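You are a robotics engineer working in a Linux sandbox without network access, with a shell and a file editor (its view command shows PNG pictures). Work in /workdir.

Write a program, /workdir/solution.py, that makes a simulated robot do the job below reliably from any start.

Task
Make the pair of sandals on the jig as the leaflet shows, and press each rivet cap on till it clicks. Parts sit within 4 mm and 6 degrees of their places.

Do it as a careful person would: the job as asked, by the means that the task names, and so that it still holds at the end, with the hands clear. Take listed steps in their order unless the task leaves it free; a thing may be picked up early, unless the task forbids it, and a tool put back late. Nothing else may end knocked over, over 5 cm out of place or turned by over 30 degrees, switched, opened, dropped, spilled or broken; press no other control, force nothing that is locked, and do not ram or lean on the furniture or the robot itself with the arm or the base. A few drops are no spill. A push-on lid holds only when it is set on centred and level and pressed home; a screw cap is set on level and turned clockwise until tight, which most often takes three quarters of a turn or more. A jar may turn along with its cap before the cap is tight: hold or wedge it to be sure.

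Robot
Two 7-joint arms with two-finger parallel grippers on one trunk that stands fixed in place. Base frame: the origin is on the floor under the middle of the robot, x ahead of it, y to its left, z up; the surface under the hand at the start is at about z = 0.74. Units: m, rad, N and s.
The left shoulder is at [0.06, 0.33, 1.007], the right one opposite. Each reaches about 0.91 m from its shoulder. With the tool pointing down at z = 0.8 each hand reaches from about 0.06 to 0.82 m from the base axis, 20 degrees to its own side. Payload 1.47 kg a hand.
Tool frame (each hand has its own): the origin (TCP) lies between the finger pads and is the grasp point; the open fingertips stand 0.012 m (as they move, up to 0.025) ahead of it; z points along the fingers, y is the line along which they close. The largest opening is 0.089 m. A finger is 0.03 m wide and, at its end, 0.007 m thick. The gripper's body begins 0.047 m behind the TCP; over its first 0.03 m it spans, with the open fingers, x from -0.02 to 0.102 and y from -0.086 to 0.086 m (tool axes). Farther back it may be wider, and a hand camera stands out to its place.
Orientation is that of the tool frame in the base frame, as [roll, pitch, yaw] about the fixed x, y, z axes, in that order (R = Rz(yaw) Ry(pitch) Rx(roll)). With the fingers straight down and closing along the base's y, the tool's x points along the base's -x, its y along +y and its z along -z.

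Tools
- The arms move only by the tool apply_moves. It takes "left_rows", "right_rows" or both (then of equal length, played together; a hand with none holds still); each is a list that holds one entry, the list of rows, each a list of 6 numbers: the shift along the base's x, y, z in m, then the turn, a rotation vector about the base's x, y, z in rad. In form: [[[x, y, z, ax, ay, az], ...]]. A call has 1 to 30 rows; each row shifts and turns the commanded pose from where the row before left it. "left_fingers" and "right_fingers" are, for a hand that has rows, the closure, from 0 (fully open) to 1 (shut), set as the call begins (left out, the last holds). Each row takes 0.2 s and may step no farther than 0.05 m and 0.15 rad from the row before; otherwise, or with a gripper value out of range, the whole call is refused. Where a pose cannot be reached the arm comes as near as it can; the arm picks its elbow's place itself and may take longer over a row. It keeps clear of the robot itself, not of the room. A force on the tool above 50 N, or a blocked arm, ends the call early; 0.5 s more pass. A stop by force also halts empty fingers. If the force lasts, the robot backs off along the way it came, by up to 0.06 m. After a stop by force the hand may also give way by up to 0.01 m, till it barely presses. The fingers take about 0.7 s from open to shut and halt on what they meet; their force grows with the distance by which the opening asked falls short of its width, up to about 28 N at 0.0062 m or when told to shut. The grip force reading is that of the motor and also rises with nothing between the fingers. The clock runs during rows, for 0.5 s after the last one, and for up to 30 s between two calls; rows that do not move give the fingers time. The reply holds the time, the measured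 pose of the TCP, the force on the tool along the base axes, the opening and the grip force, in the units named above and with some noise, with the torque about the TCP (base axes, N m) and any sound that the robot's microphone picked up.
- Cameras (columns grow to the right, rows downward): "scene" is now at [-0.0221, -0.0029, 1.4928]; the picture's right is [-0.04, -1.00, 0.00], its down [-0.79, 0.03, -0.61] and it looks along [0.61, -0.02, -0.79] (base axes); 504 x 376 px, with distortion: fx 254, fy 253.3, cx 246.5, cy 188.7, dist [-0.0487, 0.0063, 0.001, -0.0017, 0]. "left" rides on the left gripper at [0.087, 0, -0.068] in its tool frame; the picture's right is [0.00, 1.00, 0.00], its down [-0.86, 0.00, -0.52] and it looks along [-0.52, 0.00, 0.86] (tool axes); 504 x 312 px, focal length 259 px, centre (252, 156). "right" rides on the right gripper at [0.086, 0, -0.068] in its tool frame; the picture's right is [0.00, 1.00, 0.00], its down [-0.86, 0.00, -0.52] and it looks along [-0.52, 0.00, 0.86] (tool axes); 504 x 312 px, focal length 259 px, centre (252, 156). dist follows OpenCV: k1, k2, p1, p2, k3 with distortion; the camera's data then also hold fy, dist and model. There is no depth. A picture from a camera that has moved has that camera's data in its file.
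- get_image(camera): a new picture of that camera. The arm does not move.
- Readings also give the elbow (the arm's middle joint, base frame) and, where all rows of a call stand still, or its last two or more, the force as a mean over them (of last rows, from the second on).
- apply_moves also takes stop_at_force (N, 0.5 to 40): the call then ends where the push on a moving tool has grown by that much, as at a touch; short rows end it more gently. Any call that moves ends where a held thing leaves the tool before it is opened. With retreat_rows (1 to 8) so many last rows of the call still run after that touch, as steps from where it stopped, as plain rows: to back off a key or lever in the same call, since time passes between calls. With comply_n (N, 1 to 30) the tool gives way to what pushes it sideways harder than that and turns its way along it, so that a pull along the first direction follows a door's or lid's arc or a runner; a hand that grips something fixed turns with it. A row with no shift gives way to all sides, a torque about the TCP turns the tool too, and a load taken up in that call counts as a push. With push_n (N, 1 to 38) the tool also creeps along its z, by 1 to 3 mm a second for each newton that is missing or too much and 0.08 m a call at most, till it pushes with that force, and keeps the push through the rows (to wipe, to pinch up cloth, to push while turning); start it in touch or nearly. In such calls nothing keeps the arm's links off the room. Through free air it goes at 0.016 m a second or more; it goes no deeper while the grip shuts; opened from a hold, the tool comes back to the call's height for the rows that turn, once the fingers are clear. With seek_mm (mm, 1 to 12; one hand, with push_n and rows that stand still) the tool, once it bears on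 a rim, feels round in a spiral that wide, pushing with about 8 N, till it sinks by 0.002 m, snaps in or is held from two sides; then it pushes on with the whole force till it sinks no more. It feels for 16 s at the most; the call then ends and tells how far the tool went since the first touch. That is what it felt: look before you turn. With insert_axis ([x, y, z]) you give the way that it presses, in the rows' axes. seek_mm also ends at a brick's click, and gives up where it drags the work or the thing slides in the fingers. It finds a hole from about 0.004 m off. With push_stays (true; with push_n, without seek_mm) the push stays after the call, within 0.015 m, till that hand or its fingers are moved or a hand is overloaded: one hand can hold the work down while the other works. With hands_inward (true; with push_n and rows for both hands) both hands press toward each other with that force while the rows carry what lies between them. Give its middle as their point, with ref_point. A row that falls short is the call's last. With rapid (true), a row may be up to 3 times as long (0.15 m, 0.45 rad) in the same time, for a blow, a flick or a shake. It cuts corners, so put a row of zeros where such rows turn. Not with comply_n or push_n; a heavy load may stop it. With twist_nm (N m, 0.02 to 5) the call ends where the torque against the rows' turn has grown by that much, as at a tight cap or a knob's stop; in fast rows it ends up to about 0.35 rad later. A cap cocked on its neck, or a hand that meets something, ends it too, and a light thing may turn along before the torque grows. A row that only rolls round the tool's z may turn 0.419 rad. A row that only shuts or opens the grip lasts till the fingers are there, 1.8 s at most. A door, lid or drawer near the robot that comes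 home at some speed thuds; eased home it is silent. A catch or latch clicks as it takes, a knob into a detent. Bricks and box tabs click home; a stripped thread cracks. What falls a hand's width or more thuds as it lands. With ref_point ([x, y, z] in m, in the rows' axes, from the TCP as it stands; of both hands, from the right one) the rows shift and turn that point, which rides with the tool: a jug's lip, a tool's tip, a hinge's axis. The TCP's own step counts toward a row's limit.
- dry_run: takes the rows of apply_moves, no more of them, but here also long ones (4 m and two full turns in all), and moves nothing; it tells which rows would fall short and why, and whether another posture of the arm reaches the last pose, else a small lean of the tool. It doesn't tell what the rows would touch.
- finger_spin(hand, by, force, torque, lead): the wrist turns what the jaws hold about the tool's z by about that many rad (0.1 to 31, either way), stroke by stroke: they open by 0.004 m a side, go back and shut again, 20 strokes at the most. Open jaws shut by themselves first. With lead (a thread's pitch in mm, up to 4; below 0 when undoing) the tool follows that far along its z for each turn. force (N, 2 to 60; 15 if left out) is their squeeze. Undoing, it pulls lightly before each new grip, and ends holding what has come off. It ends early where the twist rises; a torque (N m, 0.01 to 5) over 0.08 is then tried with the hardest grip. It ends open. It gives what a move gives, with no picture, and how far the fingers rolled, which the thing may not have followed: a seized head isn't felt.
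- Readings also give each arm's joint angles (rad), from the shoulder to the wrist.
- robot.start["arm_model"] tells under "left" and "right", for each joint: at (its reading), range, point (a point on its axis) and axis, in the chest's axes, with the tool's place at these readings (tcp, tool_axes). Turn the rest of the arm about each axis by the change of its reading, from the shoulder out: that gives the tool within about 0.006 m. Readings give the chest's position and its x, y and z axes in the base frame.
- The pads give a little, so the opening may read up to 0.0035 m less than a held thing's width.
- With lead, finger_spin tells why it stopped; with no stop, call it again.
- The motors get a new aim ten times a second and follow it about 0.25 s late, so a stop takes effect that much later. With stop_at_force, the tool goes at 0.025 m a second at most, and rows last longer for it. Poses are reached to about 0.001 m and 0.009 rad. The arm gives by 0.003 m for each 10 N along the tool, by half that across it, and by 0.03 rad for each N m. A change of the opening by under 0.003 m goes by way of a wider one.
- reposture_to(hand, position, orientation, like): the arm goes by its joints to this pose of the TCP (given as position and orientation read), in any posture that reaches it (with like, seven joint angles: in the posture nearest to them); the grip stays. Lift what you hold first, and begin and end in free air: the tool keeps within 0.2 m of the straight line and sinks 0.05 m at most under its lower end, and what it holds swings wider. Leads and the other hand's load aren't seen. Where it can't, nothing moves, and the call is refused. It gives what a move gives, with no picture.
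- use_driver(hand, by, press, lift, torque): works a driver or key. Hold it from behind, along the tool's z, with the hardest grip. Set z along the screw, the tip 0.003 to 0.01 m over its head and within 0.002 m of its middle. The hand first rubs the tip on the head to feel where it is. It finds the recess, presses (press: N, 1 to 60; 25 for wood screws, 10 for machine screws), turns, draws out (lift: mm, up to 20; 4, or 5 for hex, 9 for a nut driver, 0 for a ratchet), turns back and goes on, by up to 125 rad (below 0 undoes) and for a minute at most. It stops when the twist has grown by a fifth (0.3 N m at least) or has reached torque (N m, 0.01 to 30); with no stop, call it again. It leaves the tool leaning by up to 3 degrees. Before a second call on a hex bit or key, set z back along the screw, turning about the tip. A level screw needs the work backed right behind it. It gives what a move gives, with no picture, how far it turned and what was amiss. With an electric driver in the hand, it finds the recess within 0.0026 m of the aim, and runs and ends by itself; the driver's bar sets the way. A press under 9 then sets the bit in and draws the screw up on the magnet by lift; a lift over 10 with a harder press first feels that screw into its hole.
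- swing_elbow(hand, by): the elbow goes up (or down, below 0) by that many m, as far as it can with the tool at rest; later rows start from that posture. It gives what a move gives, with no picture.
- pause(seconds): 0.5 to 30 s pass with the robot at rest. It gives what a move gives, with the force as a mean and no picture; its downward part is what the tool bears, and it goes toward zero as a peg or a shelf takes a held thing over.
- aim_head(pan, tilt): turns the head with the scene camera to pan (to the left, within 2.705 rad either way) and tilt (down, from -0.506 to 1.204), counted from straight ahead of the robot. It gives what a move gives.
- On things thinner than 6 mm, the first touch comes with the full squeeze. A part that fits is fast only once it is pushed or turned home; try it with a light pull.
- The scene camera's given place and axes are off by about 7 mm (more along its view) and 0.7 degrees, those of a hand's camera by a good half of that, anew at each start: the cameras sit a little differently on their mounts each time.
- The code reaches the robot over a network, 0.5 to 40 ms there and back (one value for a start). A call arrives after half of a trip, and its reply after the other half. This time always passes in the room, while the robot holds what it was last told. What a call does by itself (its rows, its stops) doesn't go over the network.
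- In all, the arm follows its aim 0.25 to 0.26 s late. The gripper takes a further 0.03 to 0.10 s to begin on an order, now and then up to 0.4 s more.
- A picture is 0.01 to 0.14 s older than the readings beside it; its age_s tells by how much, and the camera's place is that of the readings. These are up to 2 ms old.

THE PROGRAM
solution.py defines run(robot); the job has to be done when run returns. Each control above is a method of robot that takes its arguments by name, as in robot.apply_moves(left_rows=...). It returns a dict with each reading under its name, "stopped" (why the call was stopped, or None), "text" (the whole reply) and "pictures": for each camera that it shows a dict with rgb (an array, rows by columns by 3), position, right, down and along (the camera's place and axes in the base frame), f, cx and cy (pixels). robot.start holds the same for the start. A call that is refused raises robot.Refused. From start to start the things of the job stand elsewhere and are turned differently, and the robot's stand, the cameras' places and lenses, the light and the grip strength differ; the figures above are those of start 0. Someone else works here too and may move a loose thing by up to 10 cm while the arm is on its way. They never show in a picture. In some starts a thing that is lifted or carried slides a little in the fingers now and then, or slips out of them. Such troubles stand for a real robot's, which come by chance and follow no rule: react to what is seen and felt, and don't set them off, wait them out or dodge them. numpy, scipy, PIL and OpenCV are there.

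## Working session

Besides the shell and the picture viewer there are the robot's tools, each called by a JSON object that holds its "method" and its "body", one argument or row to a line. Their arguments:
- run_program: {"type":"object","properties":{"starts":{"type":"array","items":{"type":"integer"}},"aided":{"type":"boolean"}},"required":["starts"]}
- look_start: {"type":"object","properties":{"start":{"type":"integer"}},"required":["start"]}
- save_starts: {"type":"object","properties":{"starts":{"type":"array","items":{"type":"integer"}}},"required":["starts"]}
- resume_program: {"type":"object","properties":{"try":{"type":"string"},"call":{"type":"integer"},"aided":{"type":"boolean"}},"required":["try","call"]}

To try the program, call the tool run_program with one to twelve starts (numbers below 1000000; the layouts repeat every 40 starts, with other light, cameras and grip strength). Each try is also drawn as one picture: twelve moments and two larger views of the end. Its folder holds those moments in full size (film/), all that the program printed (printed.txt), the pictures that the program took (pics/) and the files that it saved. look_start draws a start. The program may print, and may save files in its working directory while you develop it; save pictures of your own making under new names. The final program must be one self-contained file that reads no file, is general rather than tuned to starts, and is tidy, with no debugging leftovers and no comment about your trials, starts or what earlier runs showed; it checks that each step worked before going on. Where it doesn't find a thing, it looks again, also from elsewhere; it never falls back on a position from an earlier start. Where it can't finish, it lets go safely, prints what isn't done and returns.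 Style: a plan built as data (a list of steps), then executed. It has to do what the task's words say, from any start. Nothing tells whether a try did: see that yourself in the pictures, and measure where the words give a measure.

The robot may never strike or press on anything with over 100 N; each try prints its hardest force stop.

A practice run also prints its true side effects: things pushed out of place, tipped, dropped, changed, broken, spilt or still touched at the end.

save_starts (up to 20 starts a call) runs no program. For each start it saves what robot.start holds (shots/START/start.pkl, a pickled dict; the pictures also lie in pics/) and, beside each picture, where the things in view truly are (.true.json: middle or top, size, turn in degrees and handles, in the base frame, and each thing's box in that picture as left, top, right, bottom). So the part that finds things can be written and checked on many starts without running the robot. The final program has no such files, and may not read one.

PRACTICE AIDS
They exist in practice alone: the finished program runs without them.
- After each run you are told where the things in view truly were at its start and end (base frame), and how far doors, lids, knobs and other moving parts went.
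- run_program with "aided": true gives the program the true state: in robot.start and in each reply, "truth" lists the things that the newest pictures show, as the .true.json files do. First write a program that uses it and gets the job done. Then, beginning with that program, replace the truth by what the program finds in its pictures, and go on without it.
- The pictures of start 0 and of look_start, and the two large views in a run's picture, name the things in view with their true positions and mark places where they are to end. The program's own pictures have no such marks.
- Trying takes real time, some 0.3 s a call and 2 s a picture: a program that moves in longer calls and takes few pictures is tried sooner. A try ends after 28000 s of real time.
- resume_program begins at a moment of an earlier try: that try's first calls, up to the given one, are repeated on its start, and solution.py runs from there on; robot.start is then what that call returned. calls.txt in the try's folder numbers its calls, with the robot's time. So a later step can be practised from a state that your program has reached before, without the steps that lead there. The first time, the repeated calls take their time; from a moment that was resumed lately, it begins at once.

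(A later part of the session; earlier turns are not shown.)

```bash
cd /workdir && cat src/arm.py; sed -n 45,136p src/kin.py
```

```text
from find import *
from itertools import islice, permutations, product

# ---------------------------------------------------------------- the robot

FULL_OPENING = 0.089
TRAVEL_HEIGHT = 0.115
SHOULDER_RADIUS = 0.11
STILL = [0.0] * 6


class Trouble(Exception):
    """A step did not go as it should."""


class Rig:
    """The robot with its latest readings, and the room around the jig that its arms keep to."""

    def __init__(self, robot):
        self.robot, self.readings, self.jig, self.sounds = robot, robot.start, None, []
        self.hands = {side: Hand(self, side) for side in SIDES}
        self.heading, self.shunned = None, []  # where a hand was last sent, and where that went wrong
        self.berth = 0.0  # more room for the rack, once an arm has touched something

    def call(self, control, **arguments):
        try:
            self.readings = getattr(self.robot, control)(**arguments)
        except self.robot.Refused as refusal:
            raise Trouble(f"{control} was refused: {refusal}")
        self.sounds += [str(self.readings["heard"])] if "heard" in self.readings else []
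        if "blocked" in (self.readings["stopped"] or ""):
            self.berth = min(self.berth + 0.012, 0.036)
        return self.readings

    def clicked(self):
        return any("snap" in sound or "click" in sound for sound in self.sounds)

    def picture(self, camera):
        return View(self.robot.get_image(camera=camera)["pictures"][camera])

    def room_left(self, centres, radii):
        """How far balls stay from the table, from the rack beside it and from the leaflet behind the jig."""
        x, y, z = np.moveaxis(self.jig.inv()(centres), -1, 0)
        table = np.where(x > TABLE_FRONT, z + JIG_HEIGHT, np.hypot(x - TABLE_FRONT, np.maximum(z + JIG_HEIGHT, 0)))
        leaflet = np.max([0.6 * (z + JIG_HEIGHT) - 0.8 * (x - BOARD_X[1]), np.abs(y) - 0.26, z - 0.24], 0)
        rack = np.maximum(x - RACK_END, y - RACK_SIDE) - self.berth
        return (np.min([table, rack, leaflet], 0) - radii).min(-1)


class Hand:
    """One arm with its gripper and its camera."""

    def __init__(self, rig, side):
        self.rig, self.side = rig, side
        self.chain = Chain(rig.readings["arm_model"][side], np.array(rig.readings["chest position"]))
        self.mount, self.gains, self.bias = np.zeros(7), np.ones(3), np.zeros(3)
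        self.aim, self.arrivals = self.pose, 0

    def reading(self, name):
        return np.array(self.rig.readings[f"{self.side}_{name}"])

    @property
    def pose(self):
        axes = Rotation.from_euler("xyz", self.reading("orientation")).as_matrix()
        return Pose(self.reading("position") - self.bias, axes)

    @property
    def opening(self):
        return float(self.reading("width"))

    @property
    def joints(self):
        return self.reading("joint angles")

    @property
    def other(self):
        return self.rig.hands["left" if self.side == "right" else "right"]

    def look(self):
        """A picture; it also tells by how much the position readings differ from the camera's."""
        view = self.rig.picture(self.side).correct(self.mount).balance(self.gains)
        view.tool = view.given @ CAMERA.inv()
        self.bias += 0.6 * np.clip(self.pose.p - view.tool.p, -0.001, 0.001)
        return view.hide_fingers(view.tool, self.opening)

    def send(self, rows, opening=None, **options):
        if opening is not None:
            options[f"{self.side}_fingers"] = float(np.clip(1 - opening / FULL_OPENING, 0, 1))
        for first in range(0, len(rows), 30):
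            options[f"{self.side}_rows"] = [np.array(rows[first:first + 30]).tolist()]
            reply = self.rig.call("apply_moves", **options)
            if reply["stopped"]:
                break
        return reply

    def move(self, *goals, pace=0.04, rest=0, **options):
        """Go straight from one pose to the next, by pace metres a row at most."""
        rows, self.rig.heading = [], (self, goals[-1])
        for start, goal in zip((self.aim,) + goals, goals):
            step = start.step_to(goal)
            count = int(np.ceil(max(np.linalg.norm(step[:3]) / pace, np.linalg.norm(step[3:]) / 0.14) - 1e-6))
            rows += [step / max(count, 1)] * count
        reply = self.send((rows or [STILL]) + [STILL] * rest, **options)
        self.aim = goals[-1]
        if reply["stopped"] or any("out of reach" in key for key in reply):
            self.aim, self.arrivals = self.pose, 0
        return reply

    def go(self, *goals, **options):
        """A move through free air, which has to arrive. The hand lands with some scatter; its mean trims the aim."""
        reply = self.move(*goals, rest=1, **options)
        miss = goals[-1].step_to(self.pose)
        if reply["stopped"] or np.linalg.norm(miss[:3]) > 0.008 or np.linalg.norm(miss[3:]) > 0.05:
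            raise Trouble(f"the {self.side} hand did not arrive: {reply['stopped'] or 'out of reach'}")
        self.arrivals += 1
        self.aim = self.aim.nudged(np.r_[miss[:3] / min(self.arrivals, 5), miss[3:] * (np.abs(miss[3:]) > 0.005)])

    def feel_for_hole(self, push, width):
        """Bear down and spiral outward, by up to width millimetres, till what is held sinks in."""
        self.send([STILL] * 3, push_n=push, seek_mm=width)
        self.aim, self.arrivals = self.pose, 0

    def room(self, q):
        """How far each posture keeps the arm from the furniture, and wrist and hand from the two shoulders."""
        centres, radii = self.chain.balls(q)
        gaps = [self.rig.room_left(centres[:, :-1], radii[:-1])]
        for shoulder in (self.chain.points[1], self.other.chain.points[1]):
            away = np.maximum(centres[:, 5:] - shoulder, [-np.inf, -np.inf, 0])
            gaps.append((np.linalg.norm(away, axis=-1) - radii[5:] - SHOULDER_RADIUS).min(1))
        return np.min(gaps, 0)

    def clear_postures(self, *poses):
        """The postures at the first pose whose swivel is clear of the furniture at all, with what speaks against each."""
        cost = np.zeros(len(self.chain.SWIVELS))
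        for pose in poses[::-1]:
            q, reached = self.chain.postures(pose)
            room = self.room(q)
            here = self.chain.strain(q) + ramp(room, 0.04, 0) + 5 * ramp(room, 0.012, 0)
            cost = np.maximum(cost, np.where(reached & (room > 0), here, np.inf))
            if np.isinf(cost).all():
                break
        return q[np.isfinite(cost)], cost[np.isfinite(cost)]

    def effort(self, pose, *further):
        """What speaks against a pose: the strain of coming down to it, reaching across, and setbacks there."""
        steps = [pose.step_to(bad) for hand, bad in self.rig.shunned if hand is self]
        setbacks = sum(np.linalg.norm(step[:3]) < 0.04 and np.linalg.norm(step[3:]) < 0.5 for step in steps)
        strain = self.clear_postures(self.overhead(pose), *further, pose)[1].min(initial=np.inf)
        return strain + 4 * ramp(-SIDES[self.side] * pose.p[1], 0.16, 0.3) + 2 * setbacks

    def look_from(self, poses):
        """A picture from the best of these poses, the earlier ones being preferred; none if all are out of reach."""
        costs = [self.effort(pose) + 1.5 * order for order, pose in enumerate(poses)]
        if np.isinf(min(costs)):
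            return []
        self.fly(poses[int(np.argmin(costs))], opening=FULL_OPENING)
        return [self.look()]

    def apart(self, own, others):
        """For each of this arm's postures, how far it stays from the other arm in any of its postures."""
        (centres, radii), (balls, sizes) = self.chain.balls(own), self.other.chain.balls(others)
        gaps = np.linalg.norm(centres[:, :, None, None] - balls, axis=-1) - radii[:, None, None] - sizes
        return gaps.min((1, 2, 3))

    def way_is_clear(self, start, end, floor):
        way = np.linspace(start, end, 24)
        tips = self.chain.balls(way)[0][:, -1]
        return tips[:, 2].min() > min(floor, tips[0, 2] - 0.003) and all(
            gaps.min() > min(0, gaps[0] - 0.005) for gaps in (self.room(way), self.apart(way, self.other.joints[None])))

    def overhead(self, pose):
        """The pose at travelling height, drawn in where the arm would be at full stretch."""
        above = pose.raised(max(0.0, self.rig.jig.p[2] + TRAVEL_HEIGHT - pose.p[2]))
        out = (above.p - 0.25 * above.R[:, 2] - self.chain.points[0]) * [1, 1, 0]
        return above.shifted(-unit(out) * np.clip(np.linalg.norm(out) - 0.69, 0, above.p[2] - pose.p[2]))

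    def ways_over(self, pose):
        """Lists of poses with their postures that lead over a pose on a clear way, the best first."""
        goal, floor = self.overhead(pose), self.rig.jig.p[2] + TRAVEL_HEIGHT - 0.025
        q, cost = self.clear_postures(goal, pose)
        ends = q[np.argsort(cost + 0.08 * np.abs(q - self.joints).sum(1))][:6]
        yield from islice(([(goal, end)] for end in ends if self.way_is_clear(self.joints, end, floor)), 2)
        places = (self.pose.p + goal.p) / 2 + 0.07 * UP, self.rig.jig([-0.08, SIDES[self.side] * 0.25, 0.22])
        for place, yaw in product(places, (np.pi, np.pi / 2, -np.pi / 2)):
            between = Pose(place, attitude(yaw))
            q, cost = self.clear_postures(between)
            if len(q) and self.way_is_clear(self.joints, q[cost.argmin()], floor):
                yield from islice(([(between, q[cost.argmin()]), (goal, end)] for end in ends
                                   if self.way_is_clear(q[cost.argmin()], end, floor)), 1)

    def take_posture(self, pose, joints):
        reply = self.rig.call("reposture_to", hand=self.side, position=pose.p.tolist(), like=joints.tolist(),
                              orientation=Rotation.from_matrix(pose.R).as_euler("xyz").tolist())
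        self.aim, self.arrivals = self.pose if reply["stopped"] else pose, 0
        if reply["stopped"]:
            raise Trouble(f"the {self.side} arm was stopped: {reply['stopped']}")

    def rise(self):
        if self.overhead(self.pose).p[2] > self.pose.p[2] + 0.005:
            self.move(self.overhead(self.pose))

    def fly(self, goal, **options):
        """Go up, over and down to a pose in free air."""
        self.rise()
        self.rig.heading = self, goal
        for way in self.ways_over(goal):
            try:
                for pose, joints in way:
                    self.take_posture(pose, joints)
            except Trouble:
                if self.rig.readings["stopped"]:
                    raise
            else:
                return self.go(goal, **options)
        raise Trouble(f"the {self.side} hand finds no clear way")

    def reach(self, goal, **options):
        """Go to a pose in free air: straight if it is close by, else by way of the travelling height."""
        step = self.aim.step_to(goal)
        if np.linalg.norm(step[:3]) < 0.13 and np.linalg.norm(step[3:]) < 0.5:
            q, cost = self.clear_postures(goal)
            if len(q) and np.abs(q[cost < cost.min() + 1] - self.joints).max(1).min() < 0.8:
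                between = Pose(np.r_[goal.p[:2], max(goal.p[2], self.aim.p[2])], goal.R)
                return self.go(Pose(np.r_[self.aim.p[:2], between.p[2]], self.aim.R), between, goal, **options)
        self.fly(goal, **options)

    def park(self, *busy):
        """Wait at the hand's own side, or high up, where the other arm has room to reach these poses."""
        others = [self.other.joints[None]]
        for pose in busy:
            for ends in permutations((pose, self.other.overhead(pose))):
                q, cost = self.other.clear_postures(*ends)
                others.append(q[np.argsort(cost)[:4]])
        aside = self.rig.jig.p[1] + (0.6 if self.side == "left" else -0.37)
        places = [Pose([x, aside, self.rig.jig.p[2] + height], attitude(np.pi)) for x, height in ((0.3, 0.24), (0.66, 0.3))]
        places.append(Pose([0.5, SIDES[self.side] * 0.32, 1.5], attitude(np.pi, 1.3)))
        ways = []
        for order, place in enumerate(places):
            there = np.linalg.norm(self.pose.p - place.p) < 0.02
            q, cost = self.clear_postures(place)
            if len(q):
                gap = self.apart(self.joints[None] if there else q[[cost.argmin()]], np.concatenate(others))[0]
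                ways.append((max(0.08 - gap, 0) + (-0.01 if there else 0.001 * order), there, place))
        _, there, place = min(ways, key=lambda way: way[0])
        if not there:
            self.fly(place)


def viewpoint(target, distance, yaw, lean):
    """The tool pose from which a hand's camera has a point in the middle of its picture."""
    R = attitude(yaw, lean)
    return Pose(target - R @ CAMERA([0, 0, distance]), R)

    def inv(self):
        return Pose(-self.R.T @ self.p, self.R.T)

    def shifted(self, by):
        return Pose(self.p + by, self.R)

    def raised(self, by):
        return self.shifted(UP * by)

    def nudged(self, step):
        """Shifted by step[:3] and turned about its own origin by step[3:], in the outer axes."""
        return Pose(self.p + step[:3], turn(step[3:]) @ self.R)

    def step_to(self, other):
        return np.r_[other.p - self.p, turn_of(other.R @ self.R.T)]

    @property
    def yaw(self):
        return np.arctan2(self.R[1, 0], self.R[0, 0])

    @property
    def tilt(self):
        return np.arccos(np.clip(self.R[2, 2], -1, 1))


class Chain:
    """Kinematics of one arm, to choose postures that keep its links off the furniture."""

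    SWIVELS = np.linspace(-1.6, 1.6, 17)
    HAND_BALLS = np.array([[0, 0, -0.09, 0.045], [0, 0, -0.15, 0.05], [0.085, 0, -0.07, 0.025],
                           [0, 0.055, -0.06, 0.03], [0, -0.055, -0.06, 0.03], [0, 0, -0.005, 0.02]])

    def __init__(self, model, chest):
        self.at = np.array(model["at"])
        self.low, self.high = np.array(model["range"]).T
        self.points = np.array(model["point"]) + chest
        self.axes = unit(np.array(model["axis"]))
        self.tool = Pose(np.array(model["tcp"]) + chest, turn(turn_of(np.array(model["tool_axes"]).T)))
        self.cross = np.array([np.cross(np.eye(3), axis) for axis in self.axes])

    def forward(self, q):
        """Joint points, joint axes, tool origin and tool axes for each row of joint angles."""
        R, p = np.tile(np.eye(3), (len(q), 1, 1)), np.zeros((len(q), 3))
        points, axes = [], []
        for i, K in enumerate(self.cross):
            points.append(R @ self.points[i] + p)
            axes.append(R @ self.axes[i])
            a = (q[:, i] - self.at[i])[:, None, None]
            R = R @ (np.eye(3) + np.sin(a) * K + (1 - np.cos(a)) * K @ K)
            p = points[-1] - R @ self.points[i]
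        return np.stack(points, 1), np.stack(axes, 1), R @ self.tool.p + p, R @ self.tool.R

    def balls(self, q):
        """Centres and radii of balls that cover the links and the hand."""
        points, axes, p, R = self.forward(q)
        shoulder, elbow, wrist, head = points[:, 1], points[:, 3], points[:, 5], points[:, 6]
        bulge = -0.04 * axes[:, 5]  # the forearm meets the wrist from one side
        links = [(shoulder + elbow) / 2, elbow, (2 * elbow + wrist) / 3, (elbow + 2 * wrist) / 3,
                 (elbow + 4 * wrist) / 5 + bulge, wrist + bulge, wrist, head - 0.08 * R[:, :, 2]]
        hand = np.einsum("nij,kj->nki", R, self.HAND_BALLS[:, :3]) + p[:, None]
        radii = np.r_[0.09, 0.09, 0.08, 0.07, 0.052, 0.057, 0.07, 0.06, self.HAND_BALLS[:, 3]]
        return np.concatenate([np.stack(links, 1), hand], 1), radii

    def postures(self, pose):
        """Elbow-up joint angles for a pose, one row for each swivel of the arm, and which rows reach it."""
        reach = pose.p - 0.25 * pose.R[:, 2] - self.points[0]
        q = np.tile([0.0, 0.3, 0.0, 1.6, 0.0, 1.2, 0.0], (len(self.SWIVELS), 1))
        q[:, 2] = self.SWIVELS
        q[:, 0] = np.arctan2(reach[1], reach[0]) * self.axes[0, 2] - 0.8 * self.SWIVELS
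        _, axes, _, R = self.forward(q)
        q[:, 6] = np.arctan2(np.einsum("ni,ni->n", np.cross(R[:, :, 1], pose.R[:, 1]), axes[:, 6]),
                             R[:, :, 1] @ pose.R[:, 1])
        free = [0, 1, 3, 4, 5, 6]
        for _ in range(30):
            points, axes, p, R = self.forward(q)
            error = np.c_[pose.p - p, 0.3 * turn_of(pose.R @ R.transpose(0, 2, 1))]
            miss = np.linalg.norm(error, axis=1)
            if miss.max() < 2e-4:
                break
            J = np.concatenate([np.cross(axes, p[:, None] - points), 0.3 * axes], 2)[:, free]
            step = np.linalg.solve(J @ J.transpose(0, 2, 1) + 2e-5 * np.eye(6), J @ error[:, :, None])[:, :, 0]
            q[:, free] += step * np.minimum(1, 0.4 / np.abs(step).max(1, keepdims=True))
            q[:, 3] = np.maximum(q[:, 3], 0.45)
        q[:, [4, 6]] = wrap(q[:, [4, 6]])
        return q, (miss < 5e-4) & (q > self.low + 0.06).all(1) & (q < self.high - 0.06).all(1)

    def strain(self, q):
        """How far each posture is from an easy one."""
        spare = np.minimum(q - self.low, self.high - q)
        spare[:, 3] = np.minimum(spare[:, 3], q[:, 3] - 0.4)
        return 0.5 * q[:, 2] ** 2 + 0.1 * q[:, 4] ** 2 + 12 * (np.maximum(0, 0.45 - spare) ** 2).sum(1)
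```

{"method": "run_program", "body": {
  "starts": [56,52,59,68,65,72]
}}

```text
start 56: the program ran to its end; ended at 734 s after 479 calls; force stops 0; side effects: none; picture: runs/029_start56/film.png
truly, at the start (base frame, m): left-foot sandal sole middle [0.45, 0.26, 0.764], turned -90.0 degrees; left-foot cork footbed middle [0.45, 0.392, 0.754], turned -90.0 degrees; red toe strap middle [0.469, 0.504, 0.754], turned 166.0 degrees; brown instep strap middle [0.246, 0.288, 0.769], turned -162.0 degrees; right-foot sandal sole middle [0.45, -0.15, 0.764], turned -90.0 degrees; right-foot cork footbed middle [0.408, -0.331, 0.754], turned 31.0 degrees; red toe strap middle [0.225, -0.145, 0.76], turned 114.0 degrees; brown instep strap middle [0.264, -0.303, 0.772], turned -69.0 degrees; sandal jig middle [0.44, 0.055, 0.759], turned -90.0 degrees; sandal making board middle [0.405, 0.055, 0.744], turned -90.0 degrees; sandal leaflet middle [0.719, 0.082, 0.873], turned -89.0 degrees; yellow duster middle [0.733, 0.409, 0.756]; blue sock middle [0.656, -0.369, 0.743]
truly, at the end (base frame, m): left-foot sandal sole middle [0.44, 0.116, 0.78], turned -90.0 degrees; left-foot cork footbed middle [0.44, 0.115, 0.782], turned -89.0 degrees; red toe strap middle [0.482, 0.116, 0.801], turned 90.0 degrees; brown instep strap middle [0.409, 0.115, 0.81], turned 90.0 degrees; right-foot sandal sole middle [0.44, -0.007, 0.78], turned -90.0 degrees; right-foot cork footbed middle [0.441, -0.007, 0.782], turned -90.0 degrees; red toe strap middle [0.484, -0.008, 0.801], turned 90.0 degrees; brown instep strap middle [0.41, -0.007, 0.81], turned -90.0 degrees; rivet cap middle [0.483, 0.035, 0.795], turned -26.0 degrees; rivet cap middle [0.409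, -0.045, 0.795], turned -89.0 degrees; rivet cap middle [0.483, -0.051, 0.795], turned -48.0 degrees
Both sandals are made.

start 52: the program ran to its end; ended at 795 s after 541 calls; force stops 0; side effects: none; picture: runs/029_start52/film.png
truly, at the start (base frame, m): left-foot sandal sole middle [0.6, 0.26, 0.764], turned -90.0 degrees; left-foot cork footbed middle [0.615, 0.483, 0.751], turned -107.0 degrees; red toe strap middle [0.44, 0.392, 0.763], turned -90.0 degrees; brown instep strap middle [0.416, 0.256, 0.772], turned 83.0 degrees; right-foot sandal sole middle [0.6, -0.15, 0.764], turned -90.0 degrees; right-foot cork footbed middle [0.6, -0.282, 0.754], turned -90.0 degrees; red toe strap middle [0.44, -0.282, 0.763], turned -90.0 degrees; brown instep strap middle [0.431, -0.074, 0.772], turned -69.0 degrees; rivet cap middle [0.362, -0.175, 0.745], turned 159.0 degrees; rivet cap middle [0.391, 0.347, 0.754], turned -65.0 degrees; rivet cap middle [0.393, 0.021, 0.754], turned 24.0 degrees; rivet cap middle [0.362, -0.012, 0.745], turned 127.0 degrees; rivet cap middle [0.476, -0.235, 0.754], turned -165.0 degrees; rivet cap middle [0.382, 0.074, 0.745], turned 144.0 degrees; rivet cap middle [0.385, -0.222, 0.746], turned 91.0 degrees; rivet cap middle [0.374, -0.106, 0.745], turned 132.0 degrees
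truly, at the end (base frame, m): left-foot sandal sole middle [0.591, 0.118, 0.78], turned -90.0 degrees; left-foot cork footbed middle [0.59, 0.117, 0.782], turned -90.0 degrees; red toe strap middle [0.634, 0.118, 0.801], turned -90.0 degrees; brown instep strap middle [0.56, 0.117, 0.81], turned 90.0 degrees; right-foot sandal sole middle [0.589, -0.007, 0.78], turned -90.0 degrees; right-foot cork footbed middle [0.59, -0.007, 0.782], turned -90.0 degrees; red toe strap middle [0.633, -0.007, 0.801], turned 90.0 degrees; brown instep strap middle [0.559, -0.007, 0.81], turned -91.0 degrees; rivet cap middle [0.633, -0.049, 0.795], turned -156.0 degrees; rivet cap middle [0.559, -0.045, 0.795], turned -138.0 degrees
cap 2 of the right sandal: the fingers met something on their way down to the cap
cap 2 of the right sandal: the fingers did not close on the cap as they should
Both sandals are made.

start 59: the program ran to its end; ended at 873 s after 527 calls; force stops 0; side effects: none; picture: runs/029_start59/film.png
truly, at the start (base frame, m): left-foot sandal sole middle [0.6, 0.26, 0.764], turned -90.0 degrees; left-foot cork footbed middle [0.596, 0.483, 0.751], turned 117.0 degrees; red toe strap middle [0.406, 0.462, 0.76], turned -80.0 degrees; brown instep strap middle [0.387, 0.27, 0.769], turned -127.0 degrees; right-foot sandal sole middle [0.6, -0.15, 0.764], turned -90.0 degrees; right-foot cork footbed middle [0.6, -0.282, 0.754], turned -90.0 degrees; red toe strap middle [0.418, -0.32, 0.763], turned -43.0 degrees; brown instep strap middle [0.359, -0.14, 0.75], turned 92.0 degrees; rivet cap middle [0.451, -0.176, 0.754], turned -179.0 degrees; rivet cap middle [0.418, 0.052, 0.754], turned -91.0 degrees; rivet cap middle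 [0.383, 0.19, 0.745], turned -172.0 degrees; rivet cap middle [0.447, 0.194, 0.754], turned -14.0 degrees; rivet cap middle [0.364, 0.342, 0.745], turned 136.0 degrees; rivet cap middle [0.366, -0.044, 0.745], turned 47.0 degrees; rivet cap middle [0.382, 0.027, 0.745], turned -128.0 degrees; rivet cap middle [0.371, -0.235, 0.745], turned 70.0 degrees
truly, at the end (base frame, m): left-foot sandal sole middle [0.591, 0.116, 0.78], turned -89.0 degrees; left-foot cork footbed middle [0.591, 0.115, 0.782], turned -90.0 degrees; red toe strap middle [0.635, 0.116, 0.801], turned -90.0 degrees; brown instep strap middle [0.56, 0.115, 0.81], turned -89.0 degrees; right-foot sandal sole middle [0.591, -0.007, 0.78], turned -90.0 degrees; right-foot cork footbed middle [0.591, -0.007, 0.782], turned -90.0 degrees; red toe strap middle [0.635, -0.008, 0.801], turned -90.0 degrees; brown instep strap middle [0.561, -0.008, 0.81], turned 90.0 degrees; rivet cap middle [0.56, 0.078, 0.795], turned 89.0 degrees; rivet cap middle [0.634, 0.073, 0.795], turned -80.0 degrees
Both sandals are made.

start 68: the program ran to its end; ended at 853 s after 509 calls; force stops 0; side effects: none; picture: runs/029_start68/film.png
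truly, at the start (base frame, m): left-foot sandal sole middle [0.5, 0.16, 0.764], turned -90.0 degrees; left-foot cork footbed middle [0.515, 0.384, 0.751], turned -106.0 degrees; red toe strap middle [0.307, 0.322, 0.76], turned -162.0 degrees; brown instep strap middle [0.258, 0.0, 0.75], turned 92.0 degrees; right-foot sandal sole middle [0.5, -0.25, 0.764], turned -90.0 degrees; right-foot cork footbed middle [0.517, -0.442, 0.754], turned -90.0 degrees; red toe strap middle [0.327, -0.421, 0.76], turned 99.0 degrees; brown instep strap middle [0.34, -0.25, 0.772], turned -90.0 degrees; rivet cap middle [0.375, 0.25, 0.754], turned 155.0 degrees; rivet cap middle [0.404, -0.34, 0.754], turned 117.0 degrees; sandal jig middle [0.49, -0.045, 0.759], turned -90.0 degrees; sandal making board middle [0.455, -0.045, 0.744], turned -90.0 degrees; blue sock middle [0.706, -0.469, 0.743]
truly, at the end (base frame, m): left-foot sandal sole middle [0.49, 0.016, 0.78], turned -90.0 degrees; left-foot cork footbed middle [0.49, 0.015, 0.782], turned -90.0 degrees; red toe strap middle [0.533, 0.016, 0.801], turned 91.0 degrees; brown instep strap middle [0.459, 0.016, 0.81], turned 90.0 degrees; right-foot sandal sole middle [0.491, -0.106, 0.78], turned -90.0 degrees; right-foot cork footbed middle [0.492, -0.106, 0.782], turned -90.0 degrees; red toe strap middle [0.533, -0.106, 0.801], turned 90.0 degrees; brown instep strap middle [0.459, -0.107, 0.81], turned -91.0 degrees; rivet cap middle [0.46, -0.144, 0.795], turned 30.0 degrees; rivet cap middle [0.534, -0.15, 0.795], turned 117.0 degrees
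Both sandals are made.

start 65: the program ran to its end; ended at 709 s after 466 calls; force stops 0; side effects: none; picture: runs/029_start65/film.png
truly, at the start (base frame, m): left-foot sandal sole middle [0.45, 0.16, 0.764], turned -90.0 degrees; left-foot cork footbed middle [0.457, 0.372, 0.752], turned -72.0 degrees; red toe strap middle [0.244, 0.317, 0.76], turned 139.0 degrees; brown instep strap middle [0.311, 0.206, 0.772], turned 72.0 degrees; right-foot sandal sole middle [0.45, -0.25, 0.764], turned -90.0 degrees; right-foot cork footbed middle [0.434, -0.441, 0.754], turned -92.0 degrees; red toe strap middle [0.515, -0.341, 0.763], turned 3.0 degrees; brown instep strap middle [0.279, -0.208, 0.772], turned -115.0 degrees; sandal jig middle [0.44, -0.045, 0.759], turned -90.0 degrees; sandal making board middle [0.405, -0.045, 0.744], turned -90.0 degrees; sandal leaflet middle [0.748, -0.035, 0.873], turned -87.0 degrees; yellow duster middle [0.733, 0.309, 0.756]
truly, at the end (base frame, m): left-foot sandal sole middle [0.441, 0.016, 0.78], turned -90.0 degrees; left-foot cork footbed middle [0.441, 0.015, 0.782], turned -90.0 degrees; red toe strap middle [0.484, 0.016, 0.801], turned 91.0 degrees; brown instep strap middle [0.41, 0.015, 0.81], turned 90.0 degrees; right-foot sandal sole middle [0.441, -0.106, 0.78], turned -90.0 degrees; right-foot cork footbed middle [0.44, -0.106, 0.782], turned -90.0 degrees; red toe strap middle [0.484, -0.106, 0.801], turned 90.0 degrees; brown instep strap middle [0.409, -0.107, 0.81], turned -90.0 degrees; rivet cap middle [0.409, -0.069, 0.795], turned 35.0 degrees; rivet cap middle [0.484, -0.027, 0.795], turned 14.0 degrees; rivet cap middle [0.41, -0.022, 0.795], turned 21.0 degrees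; rivet cap middle [0.483, -0.063, 0.795], turned 142.0 degrees; blue sock middle [0.656, -0.469, 0.743]
Both sandals are made.

start 72: the program ran to its end; ended at 485 s after 303 calls; force stops 0; side effects: none; picture: runs/029_start72/film.png
truly, at the start (base frame, m): left-foot sandal sole middle [0.55, 0.16, 0.764], turned -90.0 degrees; left-foot cork footbed middle [0.55, 0.292, 0.754], turned -90.0 degrees; red toe strap middle [0.311, 0.333, 0.753], turned -86.0 degrees; brown instep strap middle [0.38, 0.117, 0.772], turned -15.0 degrees; right-foot sandal sole middle [0.55, -0.25, 0.764], turned -90.0 degrees; right-foot cork footbed middle [0.562, -0.439, 0.754], turned 176.0 degrees; red toe strap middle [0.333, -0.303, 0.76], turned -69.0 degrees; brown instep strap middle [0.371, -0.471, 0.764], turned 177.0 degrees; rivet cap middle [0.348, -0.016, 0.754], turned 65.0 degrees; rivet cap middle [0.362, 0.173, 0.754], turned -173.0 degrees; rivet cap middle [0.326, 0.06, 0.745], turned 110.0 degrees; rivet cap middle [0.313, -0.179, 0.746], turned 89.0 degrees; rivet cap middle [0.39, -0.014, 0.754], turned -103.0 degrees; rivet cap middle [0.366, 0.218, 0.754], turned -24.0 degrees; rivet cap middle [0.308, 0.117, 0.745], turned -19.0 degrees; rivet cap middle [0.427, -0.393, 0.754], turned -103.0 degrees
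truly, at the end (base frame, m): left-foot sandal sole middle [0.541, 0.017, 0.78], turned -90.0 degrees; left-foot cork footbed middle [0.54, 0.016, 0.782], turned -91.0 degrees; red toe strap middle [0.585, 0.017, 0.801], turned 90.0 degrees; brown instep strap middle [0.51, 0.017, 0.81], turned -91.0 degrees; right-foot sandal sole middle [0.54, -0.107, 0.78], turned -90.0 degrees; right-foot cork footbed middle [0.54, -0.107, 0.782], turned -90.0 degrees; red toe strap middle [0.583, -0.108, 0.801], turned 90.0 degrees; brown instep strap middle [0.371, -0.471, 0.764], turned 177.0 degrees; rivet cap middle [0.313, -0.179, 0.746], turned 89.0 degrees; rivet cap middle [0.39, -0.014, 0.754], turned -103.0 degrees
brown strap on the right sandal: no hand can take the brown strap where it lies
brown strap on the right sandal: no hand can take the brown strap where it lies
brown strap on the right sandal: no hand can take the brown strap where it lies
brown strap on the right sandal: no hand can take the brown strap where it lies
brown strap on the right sandal: no hand can take the brown strap where it lies
brown strap on the right sandal: no hand can take the brown strap where it lies
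brown strap on the right sandal: no hand can take the brown strap where it lies
brown strap on the right sandal: no hand can take the brown strap where it lies
Not done: brown strap on the right sandal
```

```bash
cd /workdir && ./S 029; cat tmp/st.py; cat tmp/t2.py; ls runs/029_start72; ls runs/029_start72/pics | tail -20
```

```text
--- 029_start52 END [] 794.6 cpu 138
  cap 2 of the right sandal (17, call 393) | move right cap aside [ 0.467 -0.146  0.776]
  cap 2 of the right sandal (17, call 393) | TROUBLE the fingers met something on their way down to the cap
  cap 2 of the right sandal (17, call 393) | TROUBLE the fingers did not close on the cap as they should
  cap 2 of the right sandal (17, call 393) | move left cap aside [ 0.467 -0.146  0.776]
  cap 2 of the right sandal (17, call 393) | move right cap aside [ 0.493 -0.154  0.772]
  cap 2 of the right sandal (17, call 393) |    sought [-0.7  1.1 -1.   8.  -9.9  3.9] ['snap']
  inserts 18, refusals 0
--- 029_start56 END [] 733.5 cpu 127
  right footbed on the right sandal (7, call 136) | move right right footbed aside [ 0.437 -0.22   0.772]
  cap 4 of the left sandal (15, call 355) |    sought [ 0.2 -0.1  2.9  5.4 -4.2  0.3] []
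  cap 4 of the left sandal (15, call 355) |    sought [ 0.2 -0.4  0.7 10.   3.   0.4] ['snap']
  cap 1 of the right sandal (16, call 384) |    sought [ 0.  -0.5  0.  -3.  -2.4 -1.1] ['snap']
  inserts 17, refusals 0
--- 029_start59 END [] 872.6 cpu 232
  brown strap on the right sandal (11, call 236) | move right brown strap aside [ 0.488 -0.249  0.775]
  cap 1 of the right sandal (16, call 380) | move right cap aside [ 0.479 -0.248  0.773]
  cap 1 of the right sandal (16, call 380) | move right cap aside [ 0.479 -0.249  0.772]
  inserts 16, refusals 4
--- 029_start65 END [] 709.0 cpu 135
  cap 4 of the left sandal (15, call 340) |    sought [ 0.5 -0.5 -0.1 22.6  3.1  2.2] ['snap']
  inserts 16, refusals 0
--- 029_start68 END [] 853.4 cpu 233
  brown strap on the left sandal (10, call 218) | move left brown strap aside [0.499 0.211 0.775]
  cap 1 of the right sandal (16, call 388) | move right cap aside [ 0.491 -0.363  0.78 ]
  inserts 16, refusals 0
--- 029_start72 END ['brown strap on the right sandal'] 484.9 cpu 137
  red strap on the left sandal (8, call 157) | move right red strap aside [0.491 0.199 0.775]
  brown strap on the right sandal (11, call 270) | TROUBLE no hand can take the brown strap where it lies
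  brown strap on the right sandal (11, call 270) | TROUBLE no hand can take the brown strap where it lies
  brown strap on the right sandal (11, call 270) | TROUBLE no hand can take the brown strap where it lies
  brown strap on the right sandal (11, call 270) | TROUBLE no hand can take the brown strap where it lies
  brown strap on the right sandal (11, call 270) | TROUBLE no hand can take the brown strap where it lies
  brown strap on the right sandal (11, call 270) | TROUBLE no hand can take the brown strap where it lies
  brown strap on the right sandal (11, call 270) | TROUBLE no hand can take the brown strap where it lies
  brown strap on the right sandal (11, call 270) | TROUBLE no hand can take the brown strap where it lies
  inserts 8, refusals 2
import sys,pickle,glob,os,io,types,builtins,time,re
import numpy as np
from scipy.spatial.transform import Rotation
def load(run,step):
    """the current solution.py's code with a run's saved state"""
    d=glob.glob('/workdir/runs/'+run+'*')[0]
    os.makedirs('/workdir/tmp/w',exist_ok=True); os.chdir('/workdir/tmp/w')
    m=types.ModuleType('sol'); sys.modules['sol']=m
    exec(compile(open('/workdir/solution.py').read(),'/workdir/solution.py','exec'),m.__dict__)
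    m.log=lambda *a:None
    job=m._restore(open(d+f'/state{step:02d}.pkl','rb').read(),types.SimpleNamespace(start=None))
    m._patch(job)
    if job.rig.readings is None:
        L=open(d+'/log.txt').read(); pre=L[:L.index(f'(step {step},')]
        ns=re.findall(r'pic v(\d+)',pre)
        rd=job.rig.readings=dict(pickle.load(open(d+f'/v{ns[-1] if ns else "000"}.pkl','rb'))[1])
        for s,h in job.hands.items():
            q=np.array(re.findall(rf' {s[0]} n\d+ p.* q\[([^]]*)\]',pre)[-1].split(),float)
            put(job,h,h.aim,q,True)
    return m,job
def put(job,h,pose,q,snap=False):
    m=sys.modules['sol']
    for _ in range(12):
        pts,ax,p,R=h.chain.forward(q[None]); e=np.r_[pose.p-p[0],0.3*m.turn_of(pose.R@R[0].T)]
        J=np.concatenate([np.cross(ax[0],p[0]-pts[0]),0.3*ax[0]],1)
        q=q+J@np.linalg.solve(J.T@J+1e-4*np.eye(6),e)
    rd=job.rig.readings; rd[h.side+'_joint angles']=q; rd[h.side+'_position']=pose.p+h.bias
    rd[h.side+'_orientation']=Rotation.from_matrix(pose.R).as_euler('xyz'); rd['stopped']=None
class Pic(Exception): pass
def fake(m,job,say=print):
    """moves are only pretended; the first picture ends it"""
    def call(control,**a):
        h=job.hands[a.get('hand') or ('left' if 'left_rows' in a else 'right')]
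        if control=='reposture_to':
            put(job,h,m.Pose(a['position'],Rotation.from_euler('xyz',a['orientation']).as_matrix()),np.array(a['like']))
            say('repos',h.side,np.round(a['position'],3),np.round(a['orientation'],2),np.round(a['like'],1))
        else:
            for r in a[h.side+'_rows'][0]: put(job,h,h.pose.nudged(np.array(r)),h.joints)
        return job.rig.readings
    def pic(c): raise Pic()
    job.rig.call,job.rig.picture=call,pic
from st import *
for run,step in (('028_start56',11),('028_start54',16),('028_start54',13),('028_start59',19),('028_start52',19),('028_start68',8),('028_start68',16),('028_start51',19)):
    m,job=load(run,step); fake(m,job); t0=time.time()
    st=m.plan()[step]; t=job.next_up(st[2],st[3]); print('==',run,step,job.rig.jig.p.round(3),t.kind,t.middle.round(3),round(t.pose.tilt,1))
    mv=job.choose(t,job.seats(t.kind,st[3],(list(st[4:])+[None])[0],job.rig.jig))
    if not mv: print('NO MOVE'); continue
    print('move',mv.hand.side,mv.grasp.use,mv.grasp.cost,mv.grasp.tool.p.round(3),round(mv.grasp.tool.yaw,2),mv.to_seat,mv.goal.p.round(3),'eff',round(mv.hand.effort(mv.grasp.tool),1),round(mv.hand.effort(mv.goal),1),round(time.time()-t0))
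    try:
        try: job.overlook(t,mv)
        except Pic: pass
        mv.hand.other.park(mv.grasp.tool,mv.goal); mv.hand.reach(job.hover(mv)); mv.hand.go(mv.grasp.tool); print('at grasp',mv.hand.joints.round(1)); mv.hand.fly(mv.goal.raised(0.05))
    except m.Trouble as e: h,p=job.rig.heading; print(e,p.p.round(3),'camera',(p@m.CAMERA).p.round(3))
calls.txt
film
film.png
log.txt
pics
printed.txt
solution.py
state00.pkl
state01.pkl
state02.pkl
state03.pkl
state04.pkl
state05.pkl
state06.pkl
state07.pkl
state08.pkl
state09.pkl
state10.pkl
state11.pkl
state50.pkl
state51.pkl
state52.pkl
state53.pkl
state54.pkl
state55.pkl
state56.pkl
state57.pkl
v000.pkl
v001.pkl
v002.pkl
v003.pkl
v004.pkl
v005.pkl
v006.pkl
v007.pkl
v008.pkl
v009.pkl
v010.pkl
v011.pkl
v012.pkl
v013.pkl
v014.pkl
v015.pkl
v016.pkl
v017.pkl
v018.pkl
v019.pkl
v020.pkl
v021.pkl
v022.pkl
v023.pkl
v024.pkl
v025.pkl
v026.pkl
v027.pkl
v028.pkl
v029.pkl
v030.pkl
v031.pkl
v032.pkl
v033.pkl
v034.pkl
v035.pkl
v036.pkl
v037.pkl
v038.pkl
v039.pkl
v040.pkl
v041.pkl
v042.pkl
v043.pkl
v044.pkl
v045.pkl
v046.pkl
v047.pkl
v048.pkl
v049.pkl
v050.pkl
v051.pkl
v052.pkl
v053.pkl
v054.pkl
v055.pkl
v056.pkl
v057.pkl
v058.pkl
v059.pkl
v060.pkl
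v061.pkl
v062.pkl
v063.pkl
v064.pkl
v065.pkl
v066.pkl
v067.pkl
v068.pkl
v069.pkl
298_right.json
298_right.png
306_right.json
306_right.png
309_right.json
309_right.png
313_right.json
313_right.png
318_right.json
318_right.png
322_right.json
322_right.png
327_right.json
327_right.png
331_right.json
331_right.png
335_right.json
335_right.png
339_right.json
339_right.png
```

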